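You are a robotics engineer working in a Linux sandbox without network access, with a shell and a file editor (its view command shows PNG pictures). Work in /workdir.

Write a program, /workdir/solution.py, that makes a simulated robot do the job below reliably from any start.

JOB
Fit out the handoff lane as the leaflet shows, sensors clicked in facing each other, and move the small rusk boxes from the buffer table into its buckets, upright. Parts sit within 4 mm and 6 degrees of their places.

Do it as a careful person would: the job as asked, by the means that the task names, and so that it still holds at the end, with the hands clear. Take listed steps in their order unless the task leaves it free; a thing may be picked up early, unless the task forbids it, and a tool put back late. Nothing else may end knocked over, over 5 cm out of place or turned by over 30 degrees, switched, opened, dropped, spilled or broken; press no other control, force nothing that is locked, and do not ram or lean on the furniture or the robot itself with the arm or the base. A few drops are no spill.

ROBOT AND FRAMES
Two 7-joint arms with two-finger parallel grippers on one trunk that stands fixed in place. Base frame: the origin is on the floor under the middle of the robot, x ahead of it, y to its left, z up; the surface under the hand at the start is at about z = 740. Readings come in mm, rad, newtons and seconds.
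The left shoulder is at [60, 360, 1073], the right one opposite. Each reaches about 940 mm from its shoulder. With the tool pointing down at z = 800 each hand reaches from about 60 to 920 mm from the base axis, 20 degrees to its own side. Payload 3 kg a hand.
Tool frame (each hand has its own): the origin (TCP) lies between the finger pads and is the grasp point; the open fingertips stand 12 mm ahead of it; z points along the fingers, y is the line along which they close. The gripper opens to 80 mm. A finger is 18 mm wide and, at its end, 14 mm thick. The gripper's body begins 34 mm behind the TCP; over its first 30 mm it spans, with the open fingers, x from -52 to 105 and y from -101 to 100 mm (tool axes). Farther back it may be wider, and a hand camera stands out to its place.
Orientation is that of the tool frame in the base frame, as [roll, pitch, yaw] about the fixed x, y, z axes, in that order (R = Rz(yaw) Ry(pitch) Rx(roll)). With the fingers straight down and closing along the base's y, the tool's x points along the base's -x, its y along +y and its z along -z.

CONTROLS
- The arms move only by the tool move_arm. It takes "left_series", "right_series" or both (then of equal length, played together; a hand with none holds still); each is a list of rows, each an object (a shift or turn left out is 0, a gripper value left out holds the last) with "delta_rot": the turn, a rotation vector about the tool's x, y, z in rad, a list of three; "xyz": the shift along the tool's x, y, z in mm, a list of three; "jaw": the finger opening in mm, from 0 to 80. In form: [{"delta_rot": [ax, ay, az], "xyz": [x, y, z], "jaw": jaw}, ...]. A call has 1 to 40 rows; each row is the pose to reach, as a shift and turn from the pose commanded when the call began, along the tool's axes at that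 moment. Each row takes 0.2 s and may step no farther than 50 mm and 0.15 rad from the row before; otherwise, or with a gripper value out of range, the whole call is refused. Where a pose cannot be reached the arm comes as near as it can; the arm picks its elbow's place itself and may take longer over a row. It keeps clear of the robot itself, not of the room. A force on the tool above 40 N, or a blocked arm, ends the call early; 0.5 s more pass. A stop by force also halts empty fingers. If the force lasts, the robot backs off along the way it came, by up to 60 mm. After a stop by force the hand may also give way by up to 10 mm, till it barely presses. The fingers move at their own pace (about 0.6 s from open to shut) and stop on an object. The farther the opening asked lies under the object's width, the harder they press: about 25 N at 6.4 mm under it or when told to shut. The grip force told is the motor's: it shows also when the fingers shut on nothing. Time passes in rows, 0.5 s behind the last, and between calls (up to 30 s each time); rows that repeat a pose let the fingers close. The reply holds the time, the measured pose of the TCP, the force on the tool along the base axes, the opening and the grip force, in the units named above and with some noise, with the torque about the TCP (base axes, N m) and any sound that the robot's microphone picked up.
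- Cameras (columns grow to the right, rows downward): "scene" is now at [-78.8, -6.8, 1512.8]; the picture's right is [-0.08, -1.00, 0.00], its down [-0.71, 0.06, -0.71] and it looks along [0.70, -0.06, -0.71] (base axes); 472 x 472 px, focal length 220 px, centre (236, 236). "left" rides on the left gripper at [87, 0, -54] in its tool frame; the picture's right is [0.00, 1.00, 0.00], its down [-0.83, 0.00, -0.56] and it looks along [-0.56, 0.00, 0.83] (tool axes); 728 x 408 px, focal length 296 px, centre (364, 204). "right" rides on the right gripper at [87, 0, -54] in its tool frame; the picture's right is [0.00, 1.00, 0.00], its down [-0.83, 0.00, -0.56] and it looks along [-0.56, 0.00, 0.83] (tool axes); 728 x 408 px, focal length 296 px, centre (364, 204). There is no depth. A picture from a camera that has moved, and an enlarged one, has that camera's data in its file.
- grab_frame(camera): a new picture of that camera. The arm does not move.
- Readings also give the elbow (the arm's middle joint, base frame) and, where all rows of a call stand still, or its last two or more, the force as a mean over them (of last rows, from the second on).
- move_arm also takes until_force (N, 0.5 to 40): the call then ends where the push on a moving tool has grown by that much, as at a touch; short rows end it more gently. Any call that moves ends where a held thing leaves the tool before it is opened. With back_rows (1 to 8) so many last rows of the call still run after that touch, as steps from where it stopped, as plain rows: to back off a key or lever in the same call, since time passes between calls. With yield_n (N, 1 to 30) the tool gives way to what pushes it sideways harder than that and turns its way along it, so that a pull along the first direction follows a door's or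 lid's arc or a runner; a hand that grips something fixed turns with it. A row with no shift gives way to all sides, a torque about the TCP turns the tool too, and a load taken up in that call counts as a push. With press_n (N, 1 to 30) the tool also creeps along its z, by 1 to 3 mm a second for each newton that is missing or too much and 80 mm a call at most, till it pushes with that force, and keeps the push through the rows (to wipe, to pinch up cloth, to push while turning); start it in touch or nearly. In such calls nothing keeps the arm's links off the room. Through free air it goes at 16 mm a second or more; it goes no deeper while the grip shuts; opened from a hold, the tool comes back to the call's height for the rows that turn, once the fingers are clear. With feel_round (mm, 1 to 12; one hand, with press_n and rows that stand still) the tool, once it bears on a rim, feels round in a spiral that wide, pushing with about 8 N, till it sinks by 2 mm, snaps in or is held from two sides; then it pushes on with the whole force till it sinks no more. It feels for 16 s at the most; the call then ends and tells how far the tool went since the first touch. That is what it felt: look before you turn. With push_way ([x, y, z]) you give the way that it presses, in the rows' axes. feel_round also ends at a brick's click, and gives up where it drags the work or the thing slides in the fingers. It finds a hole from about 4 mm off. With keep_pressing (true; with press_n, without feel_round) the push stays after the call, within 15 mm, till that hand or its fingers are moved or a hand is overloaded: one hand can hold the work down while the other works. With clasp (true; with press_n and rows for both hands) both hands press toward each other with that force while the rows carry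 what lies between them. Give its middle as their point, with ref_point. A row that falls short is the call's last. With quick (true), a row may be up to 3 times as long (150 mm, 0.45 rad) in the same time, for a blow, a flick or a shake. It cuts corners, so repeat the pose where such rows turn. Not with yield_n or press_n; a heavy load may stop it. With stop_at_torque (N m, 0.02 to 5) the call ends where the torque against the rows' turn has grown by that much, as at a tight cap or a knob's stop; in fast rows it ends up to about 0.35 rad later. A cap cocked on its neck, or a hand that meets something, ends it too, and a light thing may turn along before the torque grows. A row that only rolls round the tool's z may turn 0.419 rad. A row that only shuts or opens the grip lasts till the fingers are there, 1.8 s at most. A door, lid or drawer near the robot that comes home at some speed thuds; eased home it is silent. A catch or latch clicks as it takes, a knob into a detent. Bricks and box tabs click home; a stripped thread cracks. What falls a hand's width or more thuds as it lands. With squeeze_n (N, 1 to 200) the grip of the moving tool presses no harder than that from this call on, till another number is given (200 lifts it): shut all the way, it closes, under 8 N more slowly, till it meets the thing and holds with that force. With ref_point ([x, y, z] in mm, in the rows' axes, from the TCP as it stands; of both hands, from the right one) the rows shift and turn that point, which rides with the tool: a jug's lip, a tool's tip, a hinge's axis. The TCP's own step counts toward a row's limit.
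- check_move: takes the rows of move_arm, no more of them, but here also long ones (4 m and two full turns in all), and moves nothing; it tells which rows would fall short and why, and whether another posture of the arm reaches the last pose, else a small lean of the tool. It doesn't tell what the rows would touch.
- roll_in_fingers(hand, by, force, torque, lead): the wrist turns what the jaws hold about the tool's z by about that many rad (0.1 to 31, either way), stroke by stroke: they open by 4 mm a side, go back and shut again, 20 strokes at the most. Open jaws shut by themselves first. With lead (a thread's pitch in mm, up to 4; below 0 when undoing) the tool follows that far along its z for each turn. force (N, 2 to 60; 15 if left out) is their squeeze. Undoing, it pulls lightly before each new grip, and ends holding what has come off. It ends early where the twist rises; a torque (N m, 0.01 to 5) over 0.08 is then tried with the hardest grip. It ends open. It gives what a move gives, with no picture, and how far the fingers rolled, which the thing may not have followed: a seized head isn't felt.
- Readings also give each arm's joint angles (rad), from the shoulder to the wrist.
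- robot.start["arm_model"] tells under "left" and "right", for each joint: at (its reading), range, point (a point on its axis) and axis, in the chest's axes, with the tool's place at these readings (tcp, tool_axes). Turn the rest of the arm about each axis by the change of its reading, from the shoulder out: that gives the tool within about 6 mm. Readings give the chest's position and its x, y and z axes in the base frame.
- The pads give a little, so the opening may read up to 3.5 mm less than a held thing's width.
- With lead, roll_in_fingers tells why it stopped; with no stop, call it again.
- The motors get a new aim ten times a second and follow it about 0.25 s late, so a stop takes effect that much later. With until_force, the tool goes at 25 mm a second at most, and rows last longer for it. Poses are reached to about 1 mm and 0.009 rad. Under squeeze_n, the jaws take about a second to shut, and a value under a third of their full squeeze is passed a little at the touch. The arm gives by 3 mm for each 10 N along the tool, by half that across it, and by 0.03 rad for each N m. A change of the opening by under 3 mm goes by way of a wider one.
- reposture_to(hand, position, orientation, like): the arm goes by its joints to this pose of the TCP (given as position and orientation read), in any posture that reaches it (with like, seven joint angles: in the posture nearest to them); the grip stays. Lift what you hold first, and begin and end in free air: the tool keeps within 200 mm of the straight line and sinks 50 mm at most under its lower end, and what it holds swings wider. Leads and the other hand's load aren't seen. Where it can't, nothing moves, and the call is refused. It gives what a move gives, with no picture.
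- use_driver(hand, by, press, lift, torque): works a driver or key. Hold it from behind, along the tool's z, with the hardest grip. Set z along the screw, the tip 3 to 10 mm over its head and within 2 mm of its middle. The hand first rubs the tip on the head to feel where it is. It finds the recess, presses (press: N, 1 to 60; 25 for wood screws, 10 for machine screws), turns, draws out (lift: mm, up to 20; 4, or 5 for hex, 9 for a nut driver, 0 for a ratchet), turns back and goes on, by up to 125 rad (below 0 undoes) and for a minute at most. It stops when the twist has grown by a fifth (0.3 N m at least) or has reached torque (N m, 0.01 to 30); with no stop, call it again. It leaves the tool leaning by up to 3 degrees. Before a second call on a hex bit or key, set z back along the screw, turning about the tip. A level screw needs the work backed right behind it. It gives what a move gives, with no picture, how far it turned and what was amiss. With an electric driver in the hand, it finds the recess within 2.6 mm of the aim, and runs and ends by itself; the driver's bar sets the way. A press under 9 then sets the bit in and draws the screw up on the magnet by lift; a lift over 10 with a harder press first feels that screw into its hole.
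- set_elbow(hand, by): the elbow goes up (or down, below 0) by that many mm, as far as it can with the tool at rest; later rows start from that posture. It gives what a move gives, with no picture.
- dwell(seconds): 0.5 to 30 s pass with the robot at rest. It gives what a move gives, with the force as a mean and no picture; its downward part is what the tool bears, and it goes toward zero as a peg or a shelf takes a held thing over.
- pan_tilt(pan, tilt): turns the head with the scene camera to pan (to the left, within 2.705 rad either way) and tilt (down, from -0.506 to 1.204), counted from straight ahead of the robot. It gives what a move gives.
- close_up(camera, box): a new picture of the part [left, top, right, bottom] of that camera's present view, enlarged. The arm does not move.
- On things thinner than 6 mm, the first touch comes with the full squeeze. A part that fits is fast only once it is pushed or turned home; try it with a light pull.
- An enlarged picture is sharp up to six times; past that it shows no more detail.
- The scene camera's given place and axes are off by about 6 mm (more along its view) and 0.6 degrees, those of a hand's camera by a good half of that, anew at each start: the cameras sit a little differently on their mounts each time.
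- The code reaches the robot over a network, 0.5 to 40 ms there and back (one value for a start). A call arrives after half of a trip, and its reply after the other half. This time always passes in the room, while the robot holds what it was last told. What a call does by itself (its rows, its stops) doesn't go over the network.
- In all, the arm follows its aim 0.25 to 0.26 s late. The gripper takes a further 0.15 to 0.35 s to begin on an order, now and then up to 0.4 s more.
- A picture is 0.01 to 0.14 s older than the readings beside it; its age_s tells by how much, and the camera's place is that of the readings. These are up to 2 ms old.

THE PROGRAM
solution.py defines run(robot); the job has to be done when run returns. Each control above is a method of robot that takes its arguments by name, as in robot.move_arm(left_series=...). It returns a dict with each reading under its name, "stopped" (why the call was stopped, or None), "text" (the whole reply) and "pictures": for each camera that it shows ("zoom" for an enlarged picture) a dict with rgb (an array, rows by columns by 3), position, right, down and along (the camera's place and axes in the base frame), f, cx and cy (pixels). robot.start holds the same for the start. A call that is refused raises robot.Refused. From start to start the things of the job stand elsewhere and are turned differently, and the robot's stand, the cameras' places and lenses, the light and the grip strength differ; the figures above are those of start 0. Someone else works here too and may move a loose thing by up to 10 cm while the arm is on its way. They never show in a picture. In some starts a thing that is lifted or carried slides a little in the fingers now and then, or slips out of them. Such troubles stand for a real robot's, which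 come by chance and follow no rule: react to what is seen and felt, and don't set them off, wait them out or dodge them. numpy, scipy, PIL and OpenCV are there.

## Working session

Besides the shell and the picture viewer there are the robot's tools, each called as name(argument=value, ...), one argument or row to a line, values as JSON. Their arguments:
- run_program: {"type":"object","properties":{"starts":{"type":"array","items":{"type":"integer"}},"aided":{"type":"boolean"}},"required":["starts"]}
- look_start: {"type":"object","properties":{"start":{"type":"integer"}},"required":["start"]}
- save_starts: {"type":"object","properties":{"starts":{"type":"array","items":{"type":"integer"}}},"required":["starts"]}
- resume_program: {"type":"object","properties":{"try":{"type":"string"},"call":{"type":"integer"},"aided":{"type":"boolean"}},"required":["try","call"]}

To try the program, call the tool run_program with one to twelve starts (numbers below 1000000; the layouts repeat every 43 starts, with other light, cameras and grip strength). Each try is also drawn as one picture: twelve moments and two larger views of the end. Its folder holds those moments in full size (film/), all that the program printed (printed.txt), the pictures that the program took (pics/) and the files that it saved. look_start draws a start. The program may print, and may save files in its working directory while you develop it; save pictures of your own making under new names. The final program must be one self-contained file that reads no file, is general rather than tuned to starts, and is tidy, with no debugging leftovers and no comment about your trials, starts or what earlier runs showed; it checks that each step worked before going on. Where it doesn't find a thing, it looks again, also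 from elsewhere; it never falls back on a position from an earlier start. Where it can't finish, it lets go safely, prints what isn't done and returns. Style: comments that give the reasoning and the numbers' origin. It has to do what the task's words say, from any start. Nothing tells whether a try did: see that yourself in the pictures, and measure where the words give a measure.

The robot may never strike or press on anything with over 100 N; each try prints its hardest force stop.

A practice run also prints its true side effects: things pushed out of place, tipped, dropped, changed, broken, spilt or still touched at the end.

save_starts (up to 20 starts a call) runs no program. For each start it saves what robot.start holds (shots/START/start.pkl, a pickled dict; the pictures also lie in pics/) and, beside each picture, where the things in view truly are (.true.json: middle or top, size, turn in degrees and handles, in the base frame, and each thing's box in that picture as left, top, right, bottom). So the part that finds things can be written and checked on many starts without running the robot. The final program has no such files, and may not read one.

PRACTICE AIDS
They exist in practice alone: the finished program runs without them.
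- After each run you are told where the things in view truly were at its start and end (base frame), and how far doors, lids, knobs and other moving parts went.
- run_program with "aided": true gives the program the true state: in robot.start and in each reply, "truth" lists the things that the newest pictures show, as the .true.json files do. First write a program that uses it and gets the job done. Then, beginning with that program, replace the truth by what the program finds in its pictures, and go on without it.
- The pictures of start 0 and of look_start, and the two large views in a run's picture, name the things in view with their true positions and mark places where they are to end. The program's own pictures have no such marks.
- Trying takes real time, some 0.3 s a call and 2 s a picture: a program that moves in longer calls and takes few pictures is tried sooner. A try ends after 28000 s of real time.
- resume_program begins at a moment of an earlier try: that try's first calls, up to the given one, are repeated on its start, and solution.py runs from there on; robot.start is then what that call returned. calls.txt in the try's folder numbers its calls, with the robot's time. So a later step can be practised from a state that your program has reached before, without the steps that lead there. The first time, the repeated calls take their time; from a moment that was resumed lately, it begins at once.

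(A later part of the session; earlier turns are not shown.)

```bash
cd /workdir && cat src/a_geometry.py src/b_models.py src/d_arm.py
```

```text
"""Fits out the handoff lane as its leaflet shows and fills the buckets with rusk boxes.

The program finds the lane, calibrates both hand cameras on it, reads the leaflet and
maps the loose parts. Then it fills the places one by one in the leaflet's order: it plans
a grip that is free at both ends, looks at the part just before taking it, measures it
in the fingers, sets it down under a force guard and checks it in a picture.

Lengths are in mm and angles in rad. Poses are 4 x 4 matrices (or stacks of them) in the
lane frame: its origin is on the floor under the middle of the belt's studs, x points to
the machine, y to the left and z up.
"""
import itertools
from collections import Counter, namedtuple

import cv2
import numpy as np
from numpy.linalg import inv, norm
from scipy.spatial.transform import Rotation

# --------------------------------------------------------------------------- geometry

X, Y, Z = np.eye(3)
CORNERS = np.array(list(itertools.product((-1.0, 1.0), repeat=3)))


def pose(position=(0, 0, 0), turn=(0, 0, 0)):
    """The pose with this position and rotation vector; either may be a stack."""
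    position, turn = np.broadcast_arrays(np.array(position, float), np.array(turn, float))
    poses = np.zeros(position.shape[:-1] + (4, 4))
    matrices = Rotation.from_rotvec(turn.reshape(-1, 3).copy()).as_matrix()
    poses[..., :3, :3] = matrices.reshape(position.shape + (3,))
    poses[..., :3, 3] = position
    poses[..., 3, 3] = 1
    return poses


def raised(frame, by):
    return pose(np.multiply.outer(by, Z)) @ frame


def turn_of(poses):
    """The rotation vector of a pose, or those of a stack."""
    return Rotation.from_matrix(poses[..., :3, :3].copy()).as_rotvec()


def apply(frames, points):
    """Points given in a frame, or in each of a stack, as seen from outside it."""
    origins = frames[..., None, :3, 3] if frames.ndim > 2 else frames[:3, 3]
    return np.asarray(points, float) @ frames[..., :3, :3].swapaxes(-1, -2) + origins


def unit(vectors):
    return vectors / np.maximum(norm(vectors, axis=-1, keepdims=True), 1e-9)


def dot(a, b):
    return np.sum(a * b, axis=-1)


def wrapped(angle, middle=0.0):
    return (angle - middle + np.pi) % (2 * np.pi) - np.pi + middle


def ramp(value, zero, one):
    """Rises from 0 at `zero` to 1 at `one`; these may come in either order."""
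    return np.clip((value - zero) / (one - zero), 0, 1)


def around(x, y, reach):
    """A square area, as (x from, to, y from, to)."""
    return x - reach, x + reach, y - reach, y + reach


def within(point, area):
    return area[0] < point[0] < area[1] and area[2] < point[1] < area[3]


class Solids:
    """A set of cuboids, given by their poses and half sizes."""

    def __init__(self, poses, halves):
        self.poses = np.reshape(poses, (-1, 4, 4))
        self.halves = np.reshape(halves, (-1, 3))

    @classmethod
    def spanning(cls, *spans):
        """Cuboids along the axes, each as (x from, to, y from, to, z from, to)."""
        spans = np.array(spans, float).reshape(-1, 3, 2)
        return cls(pose(spans.mean(2)), np.ptp(spans, axis=2) / 2)

    def __add__(self, other):
        return Solids(np.vstack([self.poses, other.poses]), np.vstack([self.halves, other.halves]))

    def moved(self, frames):
        """A copy of the set at each of these poses."""
        frames = np.reshape(frames, (-1, 1, 4, 4))
        return Solids(frames @ self.poses, np.tile(self.halves, (len(frames), 1)))

    def corners(self):
        return apply(self.poses, CORNERS * self.halves[:, None])

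    def bounds(self):
        reach = dot(abs(self.poses[:, :3, :3]), self.halves[:, None])
        return self.poses[:, :3, 3] - reach, self.poses[:, :3, 3] + reach

    def ending(self, low, high):
        """Those cuboids whose tops lie between these heights."""
        tops = self.bounds()[1][:, 2]
        chosen = (tops > low) & (tops < high)
        return Solids(self.poses[chosen], self.halves[chosen])

    def gaps(self, other, far):
        """Each cuboid's distance from the other set, up to `far`; overlaps count below 0.

        It is the widest gap along the 15 separating axes, so it never overstates.
        """
        (low, high), (other_low, other_high) = self.bounds(), other.bounds()
        near = np.ones((len(low), len(other_low)), bool)
        for k in range(3):
            near &= low[:, k, None] < other_high[:, k] + far
            near &= high[:, k, None] > other_low[:, k] - far
        i, j = np.nonzero(near)
        back = self.poses[i, :3, :3].swapaxes(1, 2)
        theirs = (back @ other.poses[j, :3, :3]).swapaxes(1, 2)
        offset = back @ (other.poses[j, :3, 3] - self.poses[i, :3, 3])[..., None]
        ours = np.broadcast_to(np.eye(3), theirs.shape)
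        crossed = np.cross(ours[:, :, None], theirs[:, None]).reshape(-1, 9, 3)
        crossed[dot(crossed, crossed) < 1e-6] = X
        axes = np.concatenate([ours, theirs, unit(crossed)], axis=1)
        apart = (abs(axes @ offset) - abs(axes) @ self.halves[i, :, None]
                 - abs(axes @ theirs.swapaxes(1, 2)) @ other.halves[j, :, None])
        gaps = np.full(len(low), float(far))
        np.minimum.at(gaps, i, apart.max(axis=(1, 2)))
        return gaps

    def gaps_at(self, frames, other, far=25):
        """The whole set's distance from the other one at each of these poses."""
        gaps = self.moved(frames).gaps(other, far)
        return gaps.reshape(np.shape(frames)[:-2] + (len(self.poses),)).min(-1)

    def hide(self, eye, points, grow=0.0):
        """Which points the cuboids, grown by so much all round, hide from the eye."""
        axes = self.poses[:, :3, :3]
        start = (eye - self.poses[:, None, :3, 3]) @ axes
        rays = (points - eye) @ axes + 1e-9
        halves = self.halves[:, None] + grow
        first, second = (-halves - start) / rays, (halves - start) / rays
        enter, leave = np.minimum(first, second).max(2), np.maximum(first, second).min(2)
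        return ((enter < leave) & (enter < 1) & (leave > 0)).any(0)


NOTHING = Solids(np.zeros((0, 4, 4)), np.zeros((0, 3)))
POINT = Solids(pose(), (0, 0, 0))


# ------------------------------------------------------------- the cell and its parts
# The sizes were measured in calibrated hand-camera pictures. The lane, the machine, the
# sensor holder and the buffer table are built onto one bench; the leaflet stands loose.

BENCH, BELT = 740.0, 780.0            # heights; the buffer table is level with the belt
ROWS = (117.0, 39.0, -39.0, -117.0)   # x of the pairs of studs, from the machine end on
RAIL_Y, RAIL_Z = 87.0, 814.0          # the rails lie on the shoulders of four posts
SOCKET_X, SOCKET_Y, SOCKET_Z = -117.0, 122.0, 820.0
TENON = 13.0                          # by so much a sensor's foot goes into its socket
BENCH_AREA = (-445, 400, -695, 695)
BUFFER_AREA = (-162, 162, 188, 450)
LANE_AREA = (-160, 160, -100, 100)
HOLDER_AREA, HOLDER_FLOOR = (145, 185, -460, -360), 745.0   # a sensor may stand in one of its slots
BUCKET_FLOOR, WALL = 11.0, 3.5        # the thickness of a bucket's floor and walls
BOX_PITCH = 41.0                      # from box to box in a bucket

STUDS = [(x, y) for x in ROWS for y in (40, -40)]
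POSTS = [(x, y) for x in (90, -90) for y in (RAIL_Y, -RAIL_Y)]
SOCKETS = [(SOCKET_X, y) for y in (SOCKET_Y, -SOCKET_Y)]


def column(x, y, half_x, half_y, bottom, top):
    return x - half_x, x + half_x, y - half_y, y + half_y, bottom, top


MACHINE = Solids.spanning((161, 500, -153, 153, BENCH, 1016), (185, 500, -125, 125, 1016, 1150))
FIXTURES = MACHINE + Solids.spanning(
    (*BENCH_AREA, 600, BENCH), (*LANE_AREA, BENCH, BELT), (*BUFFER_AREA, BENCH, BELT),
    # the sensor holder, in three blocks with its two slots between them
    *(column(165, y, 20, half, BENCH, 757) for y, half in ((-367, 7), (-410, 24), (-453, 7))),
    *(column(*at, 3.5, 3.5, BELT, 788) for at in STUDS),
    *(column(*at, 7, 7, BELT, RAIL_Z) for at in POSTS),
    *(column(*at, 3, 3, RAIL_Z, 832) for at in POSTS),
    *(column(*at, 17, 14, BENCH, SOCKET_Z - TENON) for at in SOCKETS),
    *(column(x, y + wall, 17, 4.3, BENCH, SOCKET_Z) for x, y in SOCKETS for wall in (9.7, -9.7)))

# The hand behind the fingers, in the tool frame.
PALM = Solids.spanning(
    (-19, 19, -102, 102, -64, -34), (-32, 32, -104, 104, -110, -64),   # gripper body
    (-52, -29, -16, 16, -79, -43),                                     # its plug
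    (-46, 46, -46, 46, -300, -107), (-30, 30, -90, 0, -150, -110),     # wrist
    (19, 85, -8, 8, -100, -68),                                        # camera stalk
) + Solids.spanning((-13, 13, -13, 13, -13, 13)).moved(pose((93, 0, -65.5), Y * -0.6))
CAMERA = pose((86.7, 0, -53.7), Y * -0.5971) @ pose(turn=Z * np.pi / 2)  # as designed
PAD_HALF, PAD_TIP, PAD_HEEL = 9.0, 12.0, -5.0
OPEN = 80.0     # the widest opening
OPENING = 6.0   # the least by which the fingers open wider than a part, to pass it


def fingers(jaw):
    """Both fingers at this opening: 14 mm thick at the tip, slanting out to 26 mm."""
    tiers = ((PAD_HALF, 16.5, 4, PAD_TIP), (10, 21, -8, 4), (10.5, 26, -34, -8))
    return Solids.spanning(*(
        column(0, side * (jaw + thick) / 2, half, thick / 2, back, front)
        for half, thick, back, front in tiers for side in (1, -1)))


def hand(jaw):
    return PALM + fingers(jaw)


def line(start, end, spacing=5.0):
    """Samples of a straight edge, as pairs of point and direction; corners are left out."""
    start, along = np.array(start, float), np.subtract(end, start)
    count = int(np.clip(norm(along) / spacing, 3, 30))
    points = start + along * (np.arange(count)[:, None] + 0.7) / (count + 0.4)
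    return np.stack([points, np.tile(unit(along), (count, 1))], axis=1)


def ring(x, y, z, radius, count=12):
    """Samples of a level circle."""
    turns = pose(turn=np.outer(np.arange(count) * 2 * np.pi / count, Z))
    return np.stack([turns[:, :3, 0] * radius + (x, y, z), turns[:, :3, 1]], axis=1)


def outline(span, spacing=5.0):
    """Samples of the edges of a cuboid, or of a rectangle where the span is flat."""
    corners = sorted(set(itertools.product(*np.reshape(span, (3, 2)))))
    return np.vstack([line(a, b, spacing) for a, b in itertools.combinations(corners, 2)
                      if np.count_nonzero(np.subtract(a, b)) == 1])


def surface(span, count=4):
    """A grid of points on each face of a cuboid, or on a rectangle where the span is flat."""
    span = np.reshape(span, (3, 2)).astype(float)
    inner = [np.linspace(low, high, 2 * count + 1)[1::2] for low, high in span]
    points = [point for k in range(3) if np.all(np.delete(np.ptp(span, axis=1), k) > 0)
              for point in itertools.product(*inner[:k], span[k], *inner[k + 1:])]
    return np.unique(points, axis=0)


# The lane's edges: the sockets' rims and mouths are sharp; the belt's sides and slat joints
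# are only good to half a millimetre.
SOCKET_EDGES = np.vstack([outline(column(*at, *halves, SOCKET_Z, SOCKET_Z), 2)
                          for at in SOCKETS for halves in ((17, 14), (8.5, 5.4))])
LANE_EDGES = np.vstack([SOCKET_EDGES] + [line((-150, y, BELT), (150, y, BELT)) for y in (69, -69)]
                       + [line((x, -65, BELT), (x, 65, BELT), 14) for x in range(-130, 131, 26)])

# The leaflet leans back by 30 degrees. Its frame lies on the bench under the middle of its
# last panel, FROM ABOVE, which shows the finished lane at a scale of 0.316.
SHEET = pose(turn=Y * np.radians(30))   # the print is this frame's plane x = 0
SHEET_EDGES = np.vstack(
    [outline((0, 0, -59.7, 361.3, 5, 306))]
    + [line((0, y, 14), (0, y, 275)) for y in np.linspace(-49.7, 352.3, 5)]
    + [line((0, -49.7, z), (0, 352.3, z)) for z in (14, 144.5, 275)])
STAND = Solids.spanning((0, 60, -65, 365, 0, 312)).moved(SHEET)


def on_plan(xs, ys):
    """Where the leaflet's plan shows these points of the lane, in the leaflet's frame."""
    return apply(SHEET, [(0, 0.316 * y, 71 + 0.316 * x) for x in xs for y in ys])


class Kind:
    """A kind of part. Its frame has the origin under its middle as it stands upright.

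    core: the span of its main cuboid; spans: its whole shape, if that is more
    faces: (axis, span, cost) for each slab that the pads can take between them
    patches: (colour, span) of what is painted or printed on it
    marks: points of which one must show when it is held, to fix its place in the hand
    alike: the axes about which half a turn leaves it looking the same
    rounding: the radius of its core's edges
    """

    def __init__(self, name, colour, core, faces, spans=None, edges=(), patches=(), marks=None,
                 alike=(Z,), rounding=0.0):
        self.name, self.colour = name, colour
        self.core = Solids.spanning(core)
        self.middle = self.core.poses[0, :3, 3]
        self.solids = Solids.spanning(*(spans or [core]))
        own = outline(core, 3 if rounding > 1 else 5)
        self.edges = np.vstack([own, *edges])
        self.radii = rounding * (np.arange(len(self.edges)) < len(own))
        self.patches = [(colour, core), *patches]
        self.paint = {shade: [surface(span, 6) for other, span in self.patches if other == shade]
                      for shade, _ in self.patches}
        self.marks = np.array(marks or [self.middle], float)
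        # Half turns about its middle: those that change nothing, and those that only its
        # details tell apart.
        self.twins, self.flips = (
            pose(self.middle, np.pi * np.array([0 * X, *axes])) @ pose(-self.middle)
            for axes in (alike, (X, Y, Z)[:4 // (len(alike) + 1) - 1]))
        self.grips, self.widths, self.costs = map(
            np.concatenate, zip(*(self.grips_on(*face) for face in faces)))
        # How it rests on each of its sides, with its middle over the origin; upright first.
        sides = pose(turn=np.pi / 2 * np.array([0 * X, X, -X, Y, -Y, 2 * X])) @ pose(-self.middle)
        self.rests = [raised(side, -self.solids.moved(side).corners()[..., 2].min())
                      for side in sides]

    def edges_from(self, eye, among):
        """Where the chosen edges show from this point. A rounded edge shows where the line of
        sight grazes it, less the bit that is lost in shade, or else along its middle."""
        points, along, radii = self.edges[among, 0], self.edges[among, 1], self.radii[among, None]
        outward = np.sign(points - self.middle) * (1 - abs(along))
        across = unit(np.cross(along, points - eye))
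        side = dot(across, outward)[:, None]
        bulge = np.where(abs(side) >= 1, 0.87 * np.sign(side) * across, unit(outward))
        return np.stack([points + radii * (bulge - outward), along], axis=1)

    def shifted_grips(self, back=0.0, skew=0.0, axis=Z):
        """Its grips drawn back along the fingers and turned askew, and their widths."""
        widths = (self.widths + 2 * PAD_HALF * abs(np.sin(skew))) / np.cos(skew)
        return self.grips @ pose(-back * Z, skew * axis), widths
< truncated lines 319-342 >
...:, 2] >= 0
        # The picture reaches 1.23 and 0.69 focal lengths from its centre; a tenth is margin.
        framed = (abs(in_camera[..., :2]) < in_camera[..., 2:] * (1.1, 0.6)).all(2)
        # Nearer to the part than some 25 mm the camera shows nothing sharp.
        in_sight = (facing & framed).any(1) & (POINT.gaps_at(cameras, self.solids, 30) > 27)
        usable = (cover > 0.45) & in_sight
        usable[usable] = hand(2 * halves[axis] + OPENING).gaps_at(tools[usable], self.solids, 3) > 2
        # A pad well inside the face forgives a slide; a grip over the middle does not sag.
        lever = norm((tools[:, :3, 3] - self.middle)[:, :2], axis=1)
        costs = cost + 2 * (1 - cover) + 1.5 * ramp(depth.mean(1), 14, 0) + lever / 40
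        return tools[usable], np.full(usable.sum(), 2 * halves[axis]), costs[usable]


def box_kind(colour):
    """Bold print tells which way is up: the name on the lid (the bottom is blank), the name
    high on the front and back, and the barcode low on the sides."""
    core = (-24, 24, -20, 20, 0, 75)
    prints = [(-8, 8, -14, 14, 75, 75), *((x, x, -14, 14, 53, 60) for x in core[:2]),
              *((-20, 20, y, y, 11, 21) for y in core[2:4])]
    return Kind(colour + " box", colour, core, [(0, core, 0), (1, core, 0), (2, core, 3)],
                patches=[("print", span) for span in prints], rounding=0.6)


def bucket_kind():
    """Its walls are chamfered over their top 3 mm; two holes take the studs."""
    core = (-28.5, 28.5, -65, 65, 0, 33)
    sides = [column(x, 0, WALL / 2, 65, BUCKET_FLOOR, 33) for x in (26.75, -26.75)]
    ends = [column(0, y, 28.5, WALL / 2, BUCKET_FLOOR, 33) for y in (63.25, -63.25)]
    faces = [(0, core, 0), *((0, side, 0) for side in sides), *((1, end, 0) for end in ends),
             *((2, column(x, 0, 8, 65, 0, 33), 2) for x in (24, -24))]   # from bottom to rim
    edges = [outline(column(0, 0, 25, 61.5, z, z)) for z in (30, BUCKET_FLOOR)]
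    edges += [ring(0, y, z, 4.25) for y in (40, -40) for z in (0, BUCKET_FLOOR)]
    return Kind("bucket", "grey", core, faces, [core[:5] + (BUCKET_FLOOR,)] + sides + ends, edges)


def rail_kind():
    core = (-130, 130, -8, 8, 0, 20)
    holes = [(x, 0, z) for x in (90, -90) for z in (0, 20)]   # they go right through
    return Kind("rail", "green", core, [(1, core, 0), (2, core, 0)],
                edges=[ring(*hole, 3.5, 20) for hole in holes],
                marks=holes + [(130, 0, 10), (-130, 0, 10)], alike=(X, Y, Z))


def sensor_kind(name, colour, core, front, patches, edges):
    """A sensor looks along its x; `front` is its lens or plate, and it stands on a tenon."""
    tenon = (-5, 5, -8, 8, 0, TENON)
    thickened = (core[0], front[1], *core[2:])
    faces = [(1, core, 0), (0, thickened, 1.5), (2, (-8, 8, -10, 10, 0, core[5]), 3)]
    return Kind(name, colour, core, faces, [core, front, tenon],
                [outline(tenon[:4] + (0.5, TENON), 2), *edges], patches, alike=(), rounding=1.8)


BOXES = {colour: box_kind(colour) for colour in ("red", "yellow", "blue")}
BUCKET, RAIL = bucket_kind(), rail_kind()
LAMP, PLATE = (1, 9, -9, 9, 57.8, 57.8), (7.9, 7.9, -15, 15, 24, 60)
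EYE = sensor_kind("eye", "black", (-10, 10, -15, 15, TENON, 57), (10, 11.5, -9, 9, 33, 52),
                  [("red", LAMP), ("red", (11.5, 11.5, -6, 6, 36, 48))],
                  [outline(LAMP, 2), ring(0, 42.4, 11.5, 9.3, 20)[..., [2, 0, 1]]])
REFLECTOR = sensor_kind("reflector", "orange", (-7, 7, -18, 18, TENON, 63), (7,) + PLATE[1:],
                        [("grey", PLATE)], [outline(PLATE, 2)])


# ------------------------------------------------------------------------------- arms

DOWN = pose(turn=Y * np.pi)   # fingers down, closing along y, the camera on the near side
# Link lengths, from robot.start["arm_model"]: shoulder to elbow, elbow to wrist, the wrist's
# offset from the tool's axis and its distance behind the TCP; and the angle by which the
# forearm's axis points below the line from elbow to wrist.
UPPER_ARM, FOREARM, WRIST_OFFSET, WRIST_BACK, FOREARM_KINK = 326.6, 392.8, 88.0, 207.0, 0.212
ROW_SHIFT, ROW_TURN = 45.0, 0.135   # a tenth under what one row may step
LINK = Solids(pose(), (55, 55, 55))   # holds a piece of the forearm
SHUT = 1.5   # empty fingers read 0.3 at most, the thinnest wall 3
AIM_SHIFT, AIM_TURN = 1.0, np.radians(0.5)   # the steps in which the arm aims, along the base axes


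class Trouble(Exception):
    """A step did not work; the text says how."""


def aimed(position, heading=0.0, pitch=0.0):
    """A tool pose with this heading; a pitch above 0 swings the fingers back from it."""
    return pose(position, np.multiply.outer(heading, Z)) @ DOWN @ pose(
        turn=np.multiply.outer(pitch, Y))


def lean_of(tools):
    """The angle between the fingers and straight down."""
    return np.arccos(np.clip(-tools[..., 2, 2], -1, 1))


class Arm:
    """One arm with its hand camera. `readings` is the latest reply, shared by both arms."""

    def __init__(self, robot, side, readings):
        self.robot, self.side, self.readings = robot, side, readings
        model = robot.start["arm_model"][side]
        self.shoulder = np.add(robot.start["chest position"], model["point"][0])
        low, high = model["range"][6]
        self.mid_roll = (low + high) / 2 * (1 if side == "left" else -1)   # mirrored joints
        self.max_roll = (high - low) / 2
        # The idle hand waits high up beside its shoulder, and the other arm keeps out of there.
        self.waiting = aimed(self.shoulder + (370, 130 * np.sign(self.shoulder[1]), -10))
        self.others_room = Solids(pose(self.waiting[:3, 3] * (1, -1, 1) + 150 * Z), (130, 150, 200))
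        self.lane = pose()      # the lane's frame in this arm's readings
        self.mount = CAMERA     # the camera in the tool frame
        self.gains = 1.0        # by which the camera's red, green and blue are balanced
        self.load = None        # the part that it holds
        self.held_at = 0.0      # the opening at which it gripped that part

    @property
    def tool(self):
        turn = Rotation.from_euler("xyz", self.readings[self.side + "_orientation"])
        return inv(self.lane) @ pose(self.readings[self.side + "_position"], turn.as_rotvec())

    @property
    def jaw(self):
        return self.readings[self.side + "_grip_width"]

    @property
    def force(self):
        return np.array(self.readings[self.side + "_contact_force"]) @ self.lane[:3, :3]

    @property
    def twist(self):
        """The upper arm's turn about its own axis; it is 0 while the elbow is upright."""
        return abs(self.readings[self.side + "_joint angles"][2])

    def body(self):
        """The hand and its load, in the tool frame."""
        load = self.load.kind.solids.moved(self.load.in_hand) if self.load else NOTHING
        return hand(self.jaw) + load

    def posture(self, tools):
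        """Spare reach, wrist bend, wrist roll and points on the forearm (in the base frame) at
        these poses, with the elbow upright.

        The wrist lies off the tool's axis on the forearm's side, and the forearm's direction
        follows from the wrist's place; a few rounds settle the two.
        """
        tools = self.lane @ tools
        along = tools[..., :3, 2]
        flange = tools[..., :3, 3] - WRIST_BACK * along - self.shoulder
        outward = forearm = unit(flange * (1, 1, 0))
        for _ in range(5):
            offset = unit(forearm - dot(forearm, along)[..., None] * along)
            wrist = flange - WRIST_OFFSET * offset
            span = norm(wrist, axis=-1)
            cosine = (span ** 2 + FOREARM ** 2 - UPPER_ARM ** 2) / (2 * span * FOREARM)
            dip = np.arccos(np.clip(cosine, -1, 1)) + FOREARM_KINK - np.arcsin(wrist[..., 2] / span)
            forearm = unit(wrist * (1, 1, 0)) * np.cos(dip)[..., None] - Z * np.sin(dip)[..., None]
        bend = np.arccos(dot(forearm, along)) * (dot(offset, outward) > 0.2)
        ahead = -tools[..., :3, 0]
        roll = np.arctan2(dot(np.cross(ahead, offset), along), dot(offset, ahead))
        spare = np.minimum(UPPER_ARM + FOREARM - span, span - 230)   # 230: the elbow's stop
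        links = self.shoulder + wrist - np.multiply.outer((0, 100, 200), forearm)
        return spare, bend, wrapped(roll, self.mid_roll), links

    def strain(self, tools, ease=1.0):
        """A cost for each pose: infinite near the end of reach, a straight wrist or the
        wrist's stops, and growing toward them; infinite too where the forearm would come near
        the machine or the other hand. A smaller `ease` narrows those margins."""
        spare, bend, roll, links = self.posture(tools)
        room = LINK.gaps_at(pose(links), MACHINE.moved(self.lane) + self.others_room).min(0)
        slack = self.max_roll - abs(roll - self.mid_roll)
        cost = ramp(spare, 30, 0) + ramp(bend, 0.7, 0.3) + ramp(slack, 0.6, 0.2) + abs(roll) / 20
        margin = np.minimum.reduce([spare / 6, bend / 0.35, slack / 0.25, room / 15])
        return np.where(margin > ease, cost, np.inf)

    def coordinates(self, tool):
        """Position, heading and lean, with the heading counted the way the wrist can turn."""
        turn = tool @ inv(DOWN)
        heading = np.arctan2(turn[1, 0] - turn[0, 1], turn[0, 0] + turn[1, 1])
        lean = turn_of(pose(turn=-Z * heading) @ turn)
        outward = tool[:3, 3] - apply(inv(self.lane), self.shoulder)
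        expected = np.arctan2(outward[1], outward[0]) + self.posture(tool)[2]
        return np.r_[tool[:3, 3], wrapped(heading, expected), lean[:2]]

    def path(self, start, end, step=ROW_SHIFT):
        """Rows from one pose to another, with a soft start and stop.

        Heading and lean change apart, so a part that is upright at both ends stays so.
        """
        start, end = self.coordinates(start), self.coordinates(end)
        way = end - start
        count = int(np.ceil(max(norm(way[:3]) / step, (abs(way[3]) + norm(way[4:])) / ROW_TURN)))
        steps = np.r_[0.3, 0.7, np.ones(count - 2), 0.7, 0.3] if count > 1 else np.ones(2)
        rows = start + np.outer(np.cumsum(steps) / steps.sum(), way)
        leans = np.c_[rows[:, 4:], np.zeros(len(rows))]
        return pose(rows[:, :3], np.outer(rows[:, 3], Z)) @ pose(turn=leans) @ DOWN

    def raise_elbow(self):
        self.readings.update(self.robot.set_elbow(hand=self.side, by=150))

    def unwind(self):
        """Goes by the joints to the same tool pose in a posture like that at the start."""
        where = {key: self.readings[self.side + "_" + key] for key in ("position", "orientation")}
        like = self.robot.start[self.side + "_joint angles"]
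        self.readings.update(self.robot.reposture_to(hand=self.side, like=like, **where))

    def play(self, tools, jaw=None, **options):
        """Moves through these poses; tells whether it got to the last one without a stop.

        The rows count from the measured pose, so each call takes out the last one's error.
        """
        for first in range(0, len(tools), 40):
            start, stretch = self.tool, np.array(tools[first:first + 40])
            rows = [{"xyz": step[:3, 3].tolist(), "delta_rot": turn_of(step).tolist()}
                    for step in inv(start) @ stretch]
            if jaw is not None:
                rows[0]["jaw"] = float(np.clip(jaw, 0, OPEN))
            self.readings.update(self.robot.move_arm(**{self.side + "_series": rows}, **options))
            if self.load and self.jaw < max(SHUT, self.held_at / 2):
                # The fingers take a while to shut, so it fell some way back along the path.
                part, back = self.load, (start - self.tool)[:3, 3]
                part.pose = pose(unit(back) * min(norm(back) / 2, 100)) @ self.tool @ part.in_hand
                self.load, part.in_hand, part.lost = None, None, True
                raise Trouble("the %s has slipped out" % part.kind.name)
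            if self.readings["stopped"] or norm((self.tool - stretch[-1])[:3, 3]) > 10:
                return False
        return True

    def move(self, tool, jaw=None, settle=0):
        """Moves to a pose, and rests there for `settle` rows: the wrist creeps for a moment."""
        if not self.play([*self.path(self.tool, tool), *[tool] * settle], jaw):
            raise Trouble("the %s arm fell short (%s)" % (self.side, self.readings["stopped"]))

    def grip(self, jaw, **options):
        """Opens or shuts the fingers on the spot; such a row lasts till they are there."""
        self.play([self.tool], jaw, **options)

    def shift(self, legs, step, force):
        """Goes straight by a vector, or by several in turn, in rows of `step`, until a push of
        `force` at most."""
        legs = np.atleast_2d(legs)
        counts = np.ceil(norm(legs, axis=1) / step).astype(int)
        rows = np.repeat(legs / np.maximum(counts, 1)[:, None], counts, axis=0)
        return self.play(pose(rows.cumsum(0)) @ self.tool, until_force=force)

    def press(self, force, **options):
        """Presses straight down with this force."""
        tool = self.tool
        self.play([tool] * 6, press_n=force, push_way=(-tool[2, :3]).tolist(), **options)

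    def trim(self, tool, point):
        """Corrects the pose by whole steps of the aim, so that this point of the tool frame
        comes as near as it can to where `tool` puts it. Finer corrections only dither."""
        def whole(error, step):
            return np.fix(error / step + 0.4 * np.sign(error)) * step

        for _ in range(3):
            now, wanted = self.lane @ self.tool, self.lane @ tool
            turn = whole(turn_of(wanted @ inv(now)), AIM_TURN)
            turned = pose(now[:3, 3], turn) @ pose(-now[:3, 3]) @ now
            shift = whole(apply(wanted, point) - apply(turned, point), AIM_SHIFT)
            if not turn.any() and not shift[:2].any():
                break
            self.play([inv(self.lane) @ pose(shift) @ turned] * 3)

    def view(self, points=None):
        """A picture from the hand camera, enlarged about these points if any are given."""
        tool = self.tool
        camera = tool @ self.mount
        if points is None:
            picture = self.robot.grab_frame(camera=self.side)["pictures"][self.side]
        else:
            lens = View(self.robot.start["pictures"][self.side], camera)
            pixels = np.clip(lens.pixels(points), 0, lens.size)
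            # With a margin of 15 pixels; less than a fifth of the picture would gain nothing.
            share = ((np.ptp(pixels, axis=0) + 30) / lens.size).max()
            half = lens.size / 2 * np.clip(share, 0.2, 1)
            middle = np.clip((pixels.min(0) + pixels.max(0)) / 2, half, lens.size - half)
            box = np.round(np.r_[middle - half, middle + half]).astype(int).tolist()
            picture = self.robot.close_up(camera=self.side, box=box)["pictures"]["zoom"]
        return View(picture, camera, fingers(self.jaw).moved(tool), self.gains)
```

```bash
cd /workdir && sed -n 160,200p src/b_models.py; cat src/e_cell.py src/g_plan.py
```

```text
        return np.stack([points + radii * (bulge - outward), along], axis=1)

    def shifted_grips(self, back=0.0, skew=0.0, axis=Z):
        """Its grips drawn back along the fingers and turned askew, and their widths."""
        widths = (self.widths + 2 * PAD_HALF * abs(np.sin(skew))) / np.cos(skew)
        return self.grips @ pose(-back * Z, skew * axis), widths

    def grips_on(self, axis, span, cost):
        """Tool poses that hold this slab, with its width and what speaks against each.

        They come from a grid of points on its face, closer together near the borders, and of
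        directions in its plane.
        """
        span = np.reshape(span, (3, 2)).astype(float)
        middle, halves = span.mean(1), np.ptp(span, axis=1) / 2
        inward = np.array([-3, 0, 3, 6, 10, 14, 19, 40, 60, 80, 95, 110])
        ticks = [half - inward[inward < half - 2] for half in halves]
        ticks = [np.unique(np.r_[0, tick, -tick]) for tick in ticks]
        ticks[axis] = [0]
        points = middle + np.array(list(itertools.product(*ticks)))
        level = pose(turn=np.multiply([(Z, -Z), (0 * Z, 2 * Z), (X, -X)][axis], np.pi / 2))
        leans = pose(turn=np.outer(np.radians(np.arange(0, 360, 7.5)), Y))
        tools = (pose(points)[:, None, None] @ level[:, None] @ leans).reshape(-1, 4, 4)

        pads = apply(tools, surface((-PAD_HALF, PAD_HALF, 0, 0, PAD_HEEL, PAD_TIP), 5))
        depth = np.delete(halves - abs(pads - middle), axis, axis=2).min(2)
        cover = (depth > 0).mean(1)
        cameras = tools @ CAMERA
        in_camera = apply(inv(cameras), self.marks)
        facing = (cameras[:, None, 2, 3] - self.marks[:, 2]) * (self.marks - self.middle)[:, 2] >= 0
        # The picture reaches 1.23 and 0.69 focal lengths from its centre; a tenth is margin.
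        framed = (abs(in_camera[..., :2]) < in_camera[..., 2:] * (1.1, 0.6)).all(2)
        # Nearer to the part than some 25 mm the camera shows nothing sharp.
        in_sight = (facing & framed).any(1) & (POINT.gaps_at(cameras, self.solids, 30) > 27)
        usable = (cover > 0.45) & in_sight
        usable[usable] = hand(2 * halves[axis] + OPENING).gaps_at(tools[usable], self.solids, 3) > 2
        # A pad well inside the face forgives a slide; a grip over the middle does not sag.
        lever = norm((tools[:, :3, 3] - self.middle)[:, :2], axis=1)
        costs = cost + 2 * (1 - cover) + 1.5 * ramp(depth.mean(1), 14, 0) + lever / 40
        return tools[usable], np.full(usable.sum(), 2 * halves[axis]), costs[usable]



# ------------------------------------------------------------ getting about and looking

TRAVEL_GAP = 14.0     # kept from everything while travelling; the arm tracks to about 3 mm
CAMERA_TILT = 0.597   # between the hand camera's axis and the fingers
# Someone may have moved any loose part, so the hands travel above the tallest that can be
# there; while one is unaccounted for, above a box standing in a bucket.
LOOSE_ROOM = Solids.spanning((*BENCH_AREA, 0, BENCH + 63), (*BUFFER_AREA, 0, BELT + 75))
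LOST_ROOM = Solids.spanning((*BENCH_AREA, 0, BELT + 85))


def clear_height(body, at, obstacles, gap, least=0.0):
    """By how much a body must be raised from a pose to pass so far over what stands on the
    bench. The machine and the leaflet, which end above 1005, are passed by the side."""
    heights = least + np.arange(0, 240, 2.0)
    clear = body.gaps_at(raised(at, heights), obstacles.ending(0, 1005), gap + 1) > gap
    return heights[clear.argmax()]


class Part:
    def __init__(self, kind):
        self.kind = kind
        # Where it was last known to be; at first, the middle of where such parts are laid out.
        self.pose = pose((0, 320 if kind in BOXES.values() else -320, BENCH))
        self.lost = True
        self.in_hand = None   # its pose in the tool frame while it is held
        self.place = None     # the place that it fills
        self.tried = []       # the tool poses with which it was reached for

    @property
    def solids(self):
        return self.kind.solids.moved(self.pose)

    @property
    def middle(self):
        return apply(self.pose, self.kind.middle)

    @property
    def loose(self):
        return not self.lost and not self.place and self.in_hand is None


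class Cell:
    """The two arms and what is known of the bench: moving without touching, and looking."""

    def __init__(self, robot):
        self.robot = robot
        readings = dict(robot.start)
        self.left, self.right = Arm(robot, "left", readings), Arm(robot, "right", readings)
        self.arms = [self.left, self.right]
        self.places, self.parts = [], []
        self.parked = set()
        self.searches = 0
        # Until the leaflet is measured, all the room behind the loose parts counts as taken.
        self.stand = Solids.spanning((0, 200, -300, 450, 0, 312)).moved(
            pose((190, -533, BENCH)) @ SHEET)

    def known(self, *but):
        """The fixtures and all parts that lie in known places."""
        resting = [part for part in self.parts if not part.lost and part.in_hand is None]
        return sum((part.solids for part in resting if part not in but), FIXTURES + self.stand)

    def obstacles(self):
        unsure = not self.parts or any(part.lost for part in self.parts)
        return self.known() + (LOST_ROOM if unsure else LOOSE_ROOM)

    def hover(self, body, tool, least=0.0):
        """The lowest pose above this one, by `least` or more, from which a body can travel."""
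        return raised(tool, clear_height(body, tool, self.obstacles(), TRAVEL_GAP, least))

    def route(self, arm, goal, body):
        """Waypoints of a free way to a tool pose, or None; low ways come first."""
        def via(tool, back, upright):
            """The pose drawn back by this share of the way to the lane's end; if it is to be
            upright too, it is turned a part of the way from the wrist's stops."""
            tool = pose(X * back * min(0, -120 - tool[0, 3])) @ tool
            return aimed(tool[:3, 3], 0.6 * arm.coordinates(tool)[3]) if upright else tool

        def free(waypoints):
            tools = np.vstack([start[None]] + [arm.path(a, b, 12) for a, b in
                                               zip([start] + waypoints, waypoints)])
            if np.isinf(arm.strain(tools[1:], ease=0.4)).any():
                return False
            # The ends may be tighter than TRAVEL_GAP; the gap must open on leaving them.
            gaps = body.gaps_at(tools, obstacles, TRAVEL_GAP)
            steps = norm(np.diff(tools[:, :2, 3], axis=0), axis=1) + 100 * norm(
                np.diff(tools[:, :3, 0], axis=0), axis=1)
            opening = 0.15 * np.r_[0, np.cumsum(steps)]
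            need = np.minimum(gaps[0] + opening, max(gaps[-1], 0) + opening[-1] - opening)
            return np.all(gaps > np.minimum(need, TRAVEL_GAP) - 1)

        start, obstacles = self.hover(body, arm.tool), self.obstacles()
        rise = [start] if start[2, 3] > arm.tool[2, 3] + 3 else []
        if free([goal]):
            return rise + [goal]
        detours = (0, False), (1, False), (1, True), (0.3, True), (0, True)
        for detour, lift in itertools.product(detours, (0, 20, 45, 75, 110, 160)):
            height = max(start[2, 3], goal[2, 3]) + lift
            up, over = (raised(tool, height - tool[2, 3]) for tool in (start, goal))
            waypoints = [up, via(up, *detour), via(over, *detour), over, goal]
            waypoints = [b for a, b in zip([start] + waypoints, waypoints)
                         if abs(a - b).max() > 1e-3]
            if waypoints and free(waypoints):
                return rise * (waypoints[0] is not up) + waypoints
        return None

    def steer(self, arm, goal, jaw=None):
        """Takes a hand, with what it holds, round the obstacles to a pose. Its fingers narrow
        to `jaw` before it sets out, or widen to it when it is there."""
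        if jaw and jaw < arm.jaw - 2:
            arm.grip(jaw)
        waypoints = self.route(arm, goal, arm.body())
        if waypoints is None:
            raise Trouble("no free way for the %s hand" % arm.side)
        for waypoint in waypoints:
            arm.move(waypoint, settle=2 * (waypoint is waypoints[-1]))
        if jaw and jaw > arm.jaw + 2:
            arm.grip(jaw)

    def park(self, arm):
        if arm not in self.parked:
            self.steer(arm, inv(arm.lane) @ arm.waiting)
            self.parked.add(arm)

    def travel(self, arm, goal, jaw=None):
        """Takes a hand to a pose, after the other one has made way.

        Left to itself the elbow drifts aside, and the shoulder may then flip over and run into
        its stop. So the elbow is put upright first; a flip is undone where there is room to swing.
        """
        self.park(self.left if arm is self.right else self.right)
        if 0.5 < arm.twist < np.pi / 2:
            arm.raise_elbow()
        if arm.twist > 1.2:
            self.park(arm)
            arm.unwind()
        self.parked.discard(arm)
        self.steer(arm, goal, jaw)

    def look(self, target, distance, heading=0.0, slope=0.3, arms=None):
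        """Brings a camera to look at the target, as near as can be to the wished distance,
        heading and slope (from straight down). Returns its arm."""
        turns, slopes, scales = np.array(list(itertools.product(
            np.linspace(-2, 2, 17), np.linspace(0, 0.75, 6), (1, 1.25, 1.6, 2.2)))).T
        tools = aimed(target, heading + turns, CAMERA_TILT - slope - slopes)
        tools[:, :3, 3] -= tools[:, :3, :3] @ CAMERA[:3, 3]
        tools[:, :3, 3] -= (tools @ CAMERA)[:, :3, 2] * distance * scales[:, None]
        costs = abs(turns) + 2 * slopes + 2 * (scales - 1)
        costs[hand(OPEN).gaps_at(tools, self.obstacles()) < 20] = np.inf
        arms = arms or self.arms
        costs = costs + [arm.strain(tools, ease=1.5) + (arm in self.parked) for arm in arms]
        if np.isinf(costs.min()):
            raise Trouble("no camera can get a view")
        which, index = np.unravel_index(costs.argmin(), costs.shape)
        self.travel(arms[which], tools[index], jaw=OPEN)
        return arms[which]


# --------------------------------------------------------------------------- planning

MAX_LEAN = 1.2     # farther from upright the wrist comes too near the bench
LEAST_GAP = 1.5    # between the hand's model, which is on the ample side, and anything else
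WAY_OUT = 45.0     # so far back the fingers are clear of the deepest grip
DETOUR = 3.0       # the cost of one more move; a plain, roomy grip costs 1 or 2
SPARE_SPOTS = ((-290, 70), (-290, 220), (-370, -60), (-380, 330))   # bench that both arms reach

# A move without a goal only gets its part out of the way.
Move = namedtuple("Move", "cost arm part grip width goal")


class Place:
    """Where a part of some kind belongs.

    lead_in: the offset at which it goes in, to slide home once it is under the rim
    """

    def __init__(self, name, kind, at, lead_in=(0, 0, 0)):
        self.name, self.kind, self.pose, self.lead_in = name, kind, at, np.array(lead_in, float)
        self.clicks = kind in (EYE, REFLECTOR)
        self.goals = at @ kind.twins

    def nearest_goal(self, at):
        return self.goals[norm(turn_of(inv(self.goals) @ at), axis=1).argmin()]

    def holds(self, at):
        """Whether a part at this pose is in place: within three quarters of the job's 4 mm and
        6 degrees, which leaves the rest for the error of measuring."""
        off = inv(self.nearest_goal(at)) @ at
        return (norm(apply(off, self.kind.middle) - self.kind.middle) < 3
                and norm(turn_of(off)) < np.radians(4.5))


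def places_for(pattern, sensors):
    """All places, in the order of the leaflet's steps: buckets, rails, sensors, boxes from the
    machine end on."""
    places = [Place("bucket %d" % row, BUCKET, pose((x, 0, BELT))) for row, x in enumerate(ROWS, 1)]
    places += [Place(side + " rail", RAIL, pose((0, way * RAIL_Y, RAIL_Z)))
               for side, way in (("left", 1), ("right", -1))]
    places += [Place(kind.name, kind, pose((x, y, SOCKET_Z - TENON), Z * -np.sign(y) * np.pi / 2))
               for kind, (x, y) in zip(sensors, SOCKETS)]
    # Three boxes leave 3 mm of a bucket free. The outer two go in first and slide up to the
    # walls, so that all of it is left for the middle one.
    for row, (x, kinds) in enumerate(zip(ROWS, pattern), 1):
        for side, way in (("right", -1), ("left", 1), ("middle", 0)):
            places.append(Place("%s box of row %d" % (side, row), kinds[1 - way],
                                pose((x, way * 41.5, BELT + BUCKET_FLOOR)), (0, -2 * way, 0)))
    return places


def way_out(at, tools, widths):
    """The way by which the fingers come to a part at this pose and leave it: the steepest one
    along the pads, but from a bucket's wall through the bucket's mouth."""
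    ways = np.where(np.expand_dims(widths, -1) < 2 * WALL, at[..., :3, 2], Z)
    across = tools[..., :3, 1]
    return unit(ways - across * dot(ways, across)[..., None])


def tool_costs(arms, at, grips, widths, obstacles):
    """What speaks against each arm (rows) taking or leaving a part with each grip.

    Little on the bench overhangs, so the way straight up from a free pose is free as well.
    """
    tools = at @ grips
    leans, ways = lean_of(tools), way_out(at, tools, widths)
    costs = np.full((len(arms), len(tools)), np.inf)
    some = (leans < MAX_LEAN) & (abs(tools[:, 2, 1]) < 0.7) & (widths < OPEN - 4)
    costs[:, some] = [arm.strain(tools[some]) for arm in arms]
    costs += (leans / 0.7) ** 2 + (leans / 0.9) ** 6
    for width in np.unique(widths):
        some = (widths == width) & np.isfinite(costs).any(0)
        body = hand(width + OPENING)
        gaps = body.gaps_at(tools[some], obstacles, 12)
        slanted = (ways[some, 2] < 0.999) & (gaps > LEAST_GAP)
        for back in np.linspace(15, WAY_OUT, 3):
            backed = pose(back * ways[some][slanted]) @ tools[some][slanted]
            gaps[slanted] = np.minimum(gaps[slanted], body.gaps_at(backed, obstacles, 12))
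        costs[:, some] += np.where(gaps > LEAST_GAP, 3 * ramp(gaps, 12, LEAST_GAP) ** 2, np.inf)
    return costs


def grip_costs(cell, part, at, wanted=slice(None), shift=()):
    """The costs of the wanted grips for each arm, with the part at this pose."""
    grips, widths = part.kind.shifted_grips(*shift)
    costs = np.full((len(cell.arms), len(grips)), np.inf)
    costs[:, wanted] = tool_costs(cell.arms, at, grips[wanted], widths[wanted], cell.known(part))
    return costs


def taking_costs(cell, part, wanted=slice(None), shift=()):
    """The costs of taking a part where it lies. One that lies under another has to wait, and
    a grip costs more if one like it was tried there before."""
    costs = grip_costs(cell, part, part.pose, wanted, shift)
    lifted = part.kind.solids.moved(raised(part.pose, np.array([12, 25, 50])))
    for other in cell.parts:
        if other.loose and other is not part and lifted.gaps(other.solids, 1).min() < -4:
            costs += np.inf
    palms = apply(part.pose @ part.kind.grips, [-50 * Z])[:, 0]
    for tool in part.tried:
        costs += 2 * ramp(norm(palms - apply(tool, -50 * Z), axis=1), 40, 0)
    return costs


def best_move(cell, part, goals, taking, leaving, shift=()):
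    """The cheapest grip and goal, given the grips' costs at the part and at each goal."""
    costs = part.kind.costs + taking + leaving
    goal, arm, grip = np.unravel_index(costs.argmin(), costs.shape)
    grips, widths = part.kind.shifted_grips(*shift)
    return Move(costs.min(), cell.arms[arm], part, grips[grip], widths[grip], goals[goal])


def spare_poses(kind, rests, obstacles):
    """Poses on the first spare spot that has room for a part, turned any way."""
    turns = pose(turn=np.outer(np.arange(8) * np.pi / 4, Z))
    for x, y in SPARE_SPOTS:
        poses = (pose((x, y, BENCH)) @ turns[:, None] @ np.array(rests)).reshape(-1, 4, 4)
        roomy = kind.solids.gaps_at(poses, obstacles.ending(BENCH + 1, np.inf), 45) > 40
        if roomy.mean() > 0.4:
            return poses[roomy]
    raise Trouble("no room to set the %s down" % kind.name)


def falls_for(kind):
    """Heights above its place at which a part may be let go. Between two others the last box
    of the row at the machine leaves no room for the fingers; it slides down the last bit."""
    return (0, 13, 16, 19, 22) if kind in BOXES.values() else (0,)


def cheapest(moves):
    return min(moves, key=lambda move: move.cost)


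def staging(cell, part, rests, leaving):
    """The best move of a part to a spare spot, at the cost of all that is to follow: one or two
    more moves, the last with these costs of leaving it in its place."""
    spots = spare_poses(part.kind, rests, cell.known(part))
    taking, onward, moves = taking_costs(cell, part), leaving.min(0), []
    there = np.array([grip_costs(cell, part, spot) for spot in spots])
    for _ in range(2):
        later = DETOUR + (part.kind.costs + there + onward).min((1, 2), keepdims=True)
        moves.append(best_move(cell, part, spots, taking, there + later))
        onward = (there + later).min(0)
    return cheapest(moves)


def setting_aside(cell, part):
    """A move that gets a part out of the way. Where no proper grip fits or is in reach, the
    fingers take less of it, or come askew and turn it as they close."""
    for skew, axis, back in itertools.product((0, 0.2, -0.2, 0.4, -0.4), (Z, X), (0, 3)):
        shift = back, skew, axis
        move = best_move(cell, part, [None], taking_costs(cell, part, shift=shift),
                         np.zeros((1, 1, 1)), shift)
        if np.isfinite(move.cost):
            break
    return move


def making_room(cell, part, way_in):
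    """A move for when no grip serves: of the part itself if it lies too tight to be taken, else
    of the nearest other one within the hand's half length, 105 mm."""
    gaps = {other: other.solids.gaps(part.solids + way_in, 105).min()
            for other in cell.parts if other.loose}
    if np.isfinite(taking_costs(cell, part)).any():
        del gaps[part]
    for other in sorted(gaps, key=gaps.get):
        if gaps[other] < 105 and np.isfinite((move := setting_aside(cell, other)).cost):
            return move
    part.lost = True   # it may not lie quite as it was seen to
    raise Trouble("no grip takes the %s to its place" % part.kind.name)


def plan(cell, place):
    """The next move toward filling a place. It goes there directly if one grip serves well at
    both ends; else to a spare spot, for the other hand or another grip; else it clears the way."""
    kind = place.kind
    parts = [part for part in cell.parts if part.kind is kind and part.loose]
    if not parts:
        raise Trouble("no %s to be found" % kind.name)
    # One that has fallen onto the lane comes first, before more is built round it.
    parts = [part for part in parts if within(part.middle, LANE_AREA)] or parts
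    way_in = kind.solids.moved(raised(place.pose, np.arange(0, 100, 20)))
    blocking = [part for part in cell.parts if part.loose and part.solids.gaps(way_in, 2).min() < 0]
    if blocking and blocking[0].kind is not kind:
        return making_room(cell, parts[0], way_in)
    parts = blocking[:1] or parts

    goals, leaving = [], []
    for fall in falls_for(kind):
        if fall == 0 or np.isinf(np.min(leaving[:len(kind.twins)])):
            goals += list(place.goals)
            leaving += [grip_costs(cell, parts[0], goal) + fall / 6
                        for goal in raised(place.goals, fall)]
    leaving = np.array(leaving)
    useful = np.isfinite(leaving).any((0, 1))
    move = cheapest(best_move(cell, part, goals, taking_costs(cell, part, useful), leaving)
                    for part in parts)
    for detours, rests in enumerate((kind.rests[:1], kind.rests), 1):
        if move.cost > (kind.costs + leaving).min() + 2 * DETOUR * detours:
            part = min(parts, key=lambda part: taking_costs(cell, part).min())
            move = cheapest([move, staging(cell, part, rests, leaving)])
    return move if np.isfinite(move.cost) else making_room(cell, parts[0], way_in)
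```

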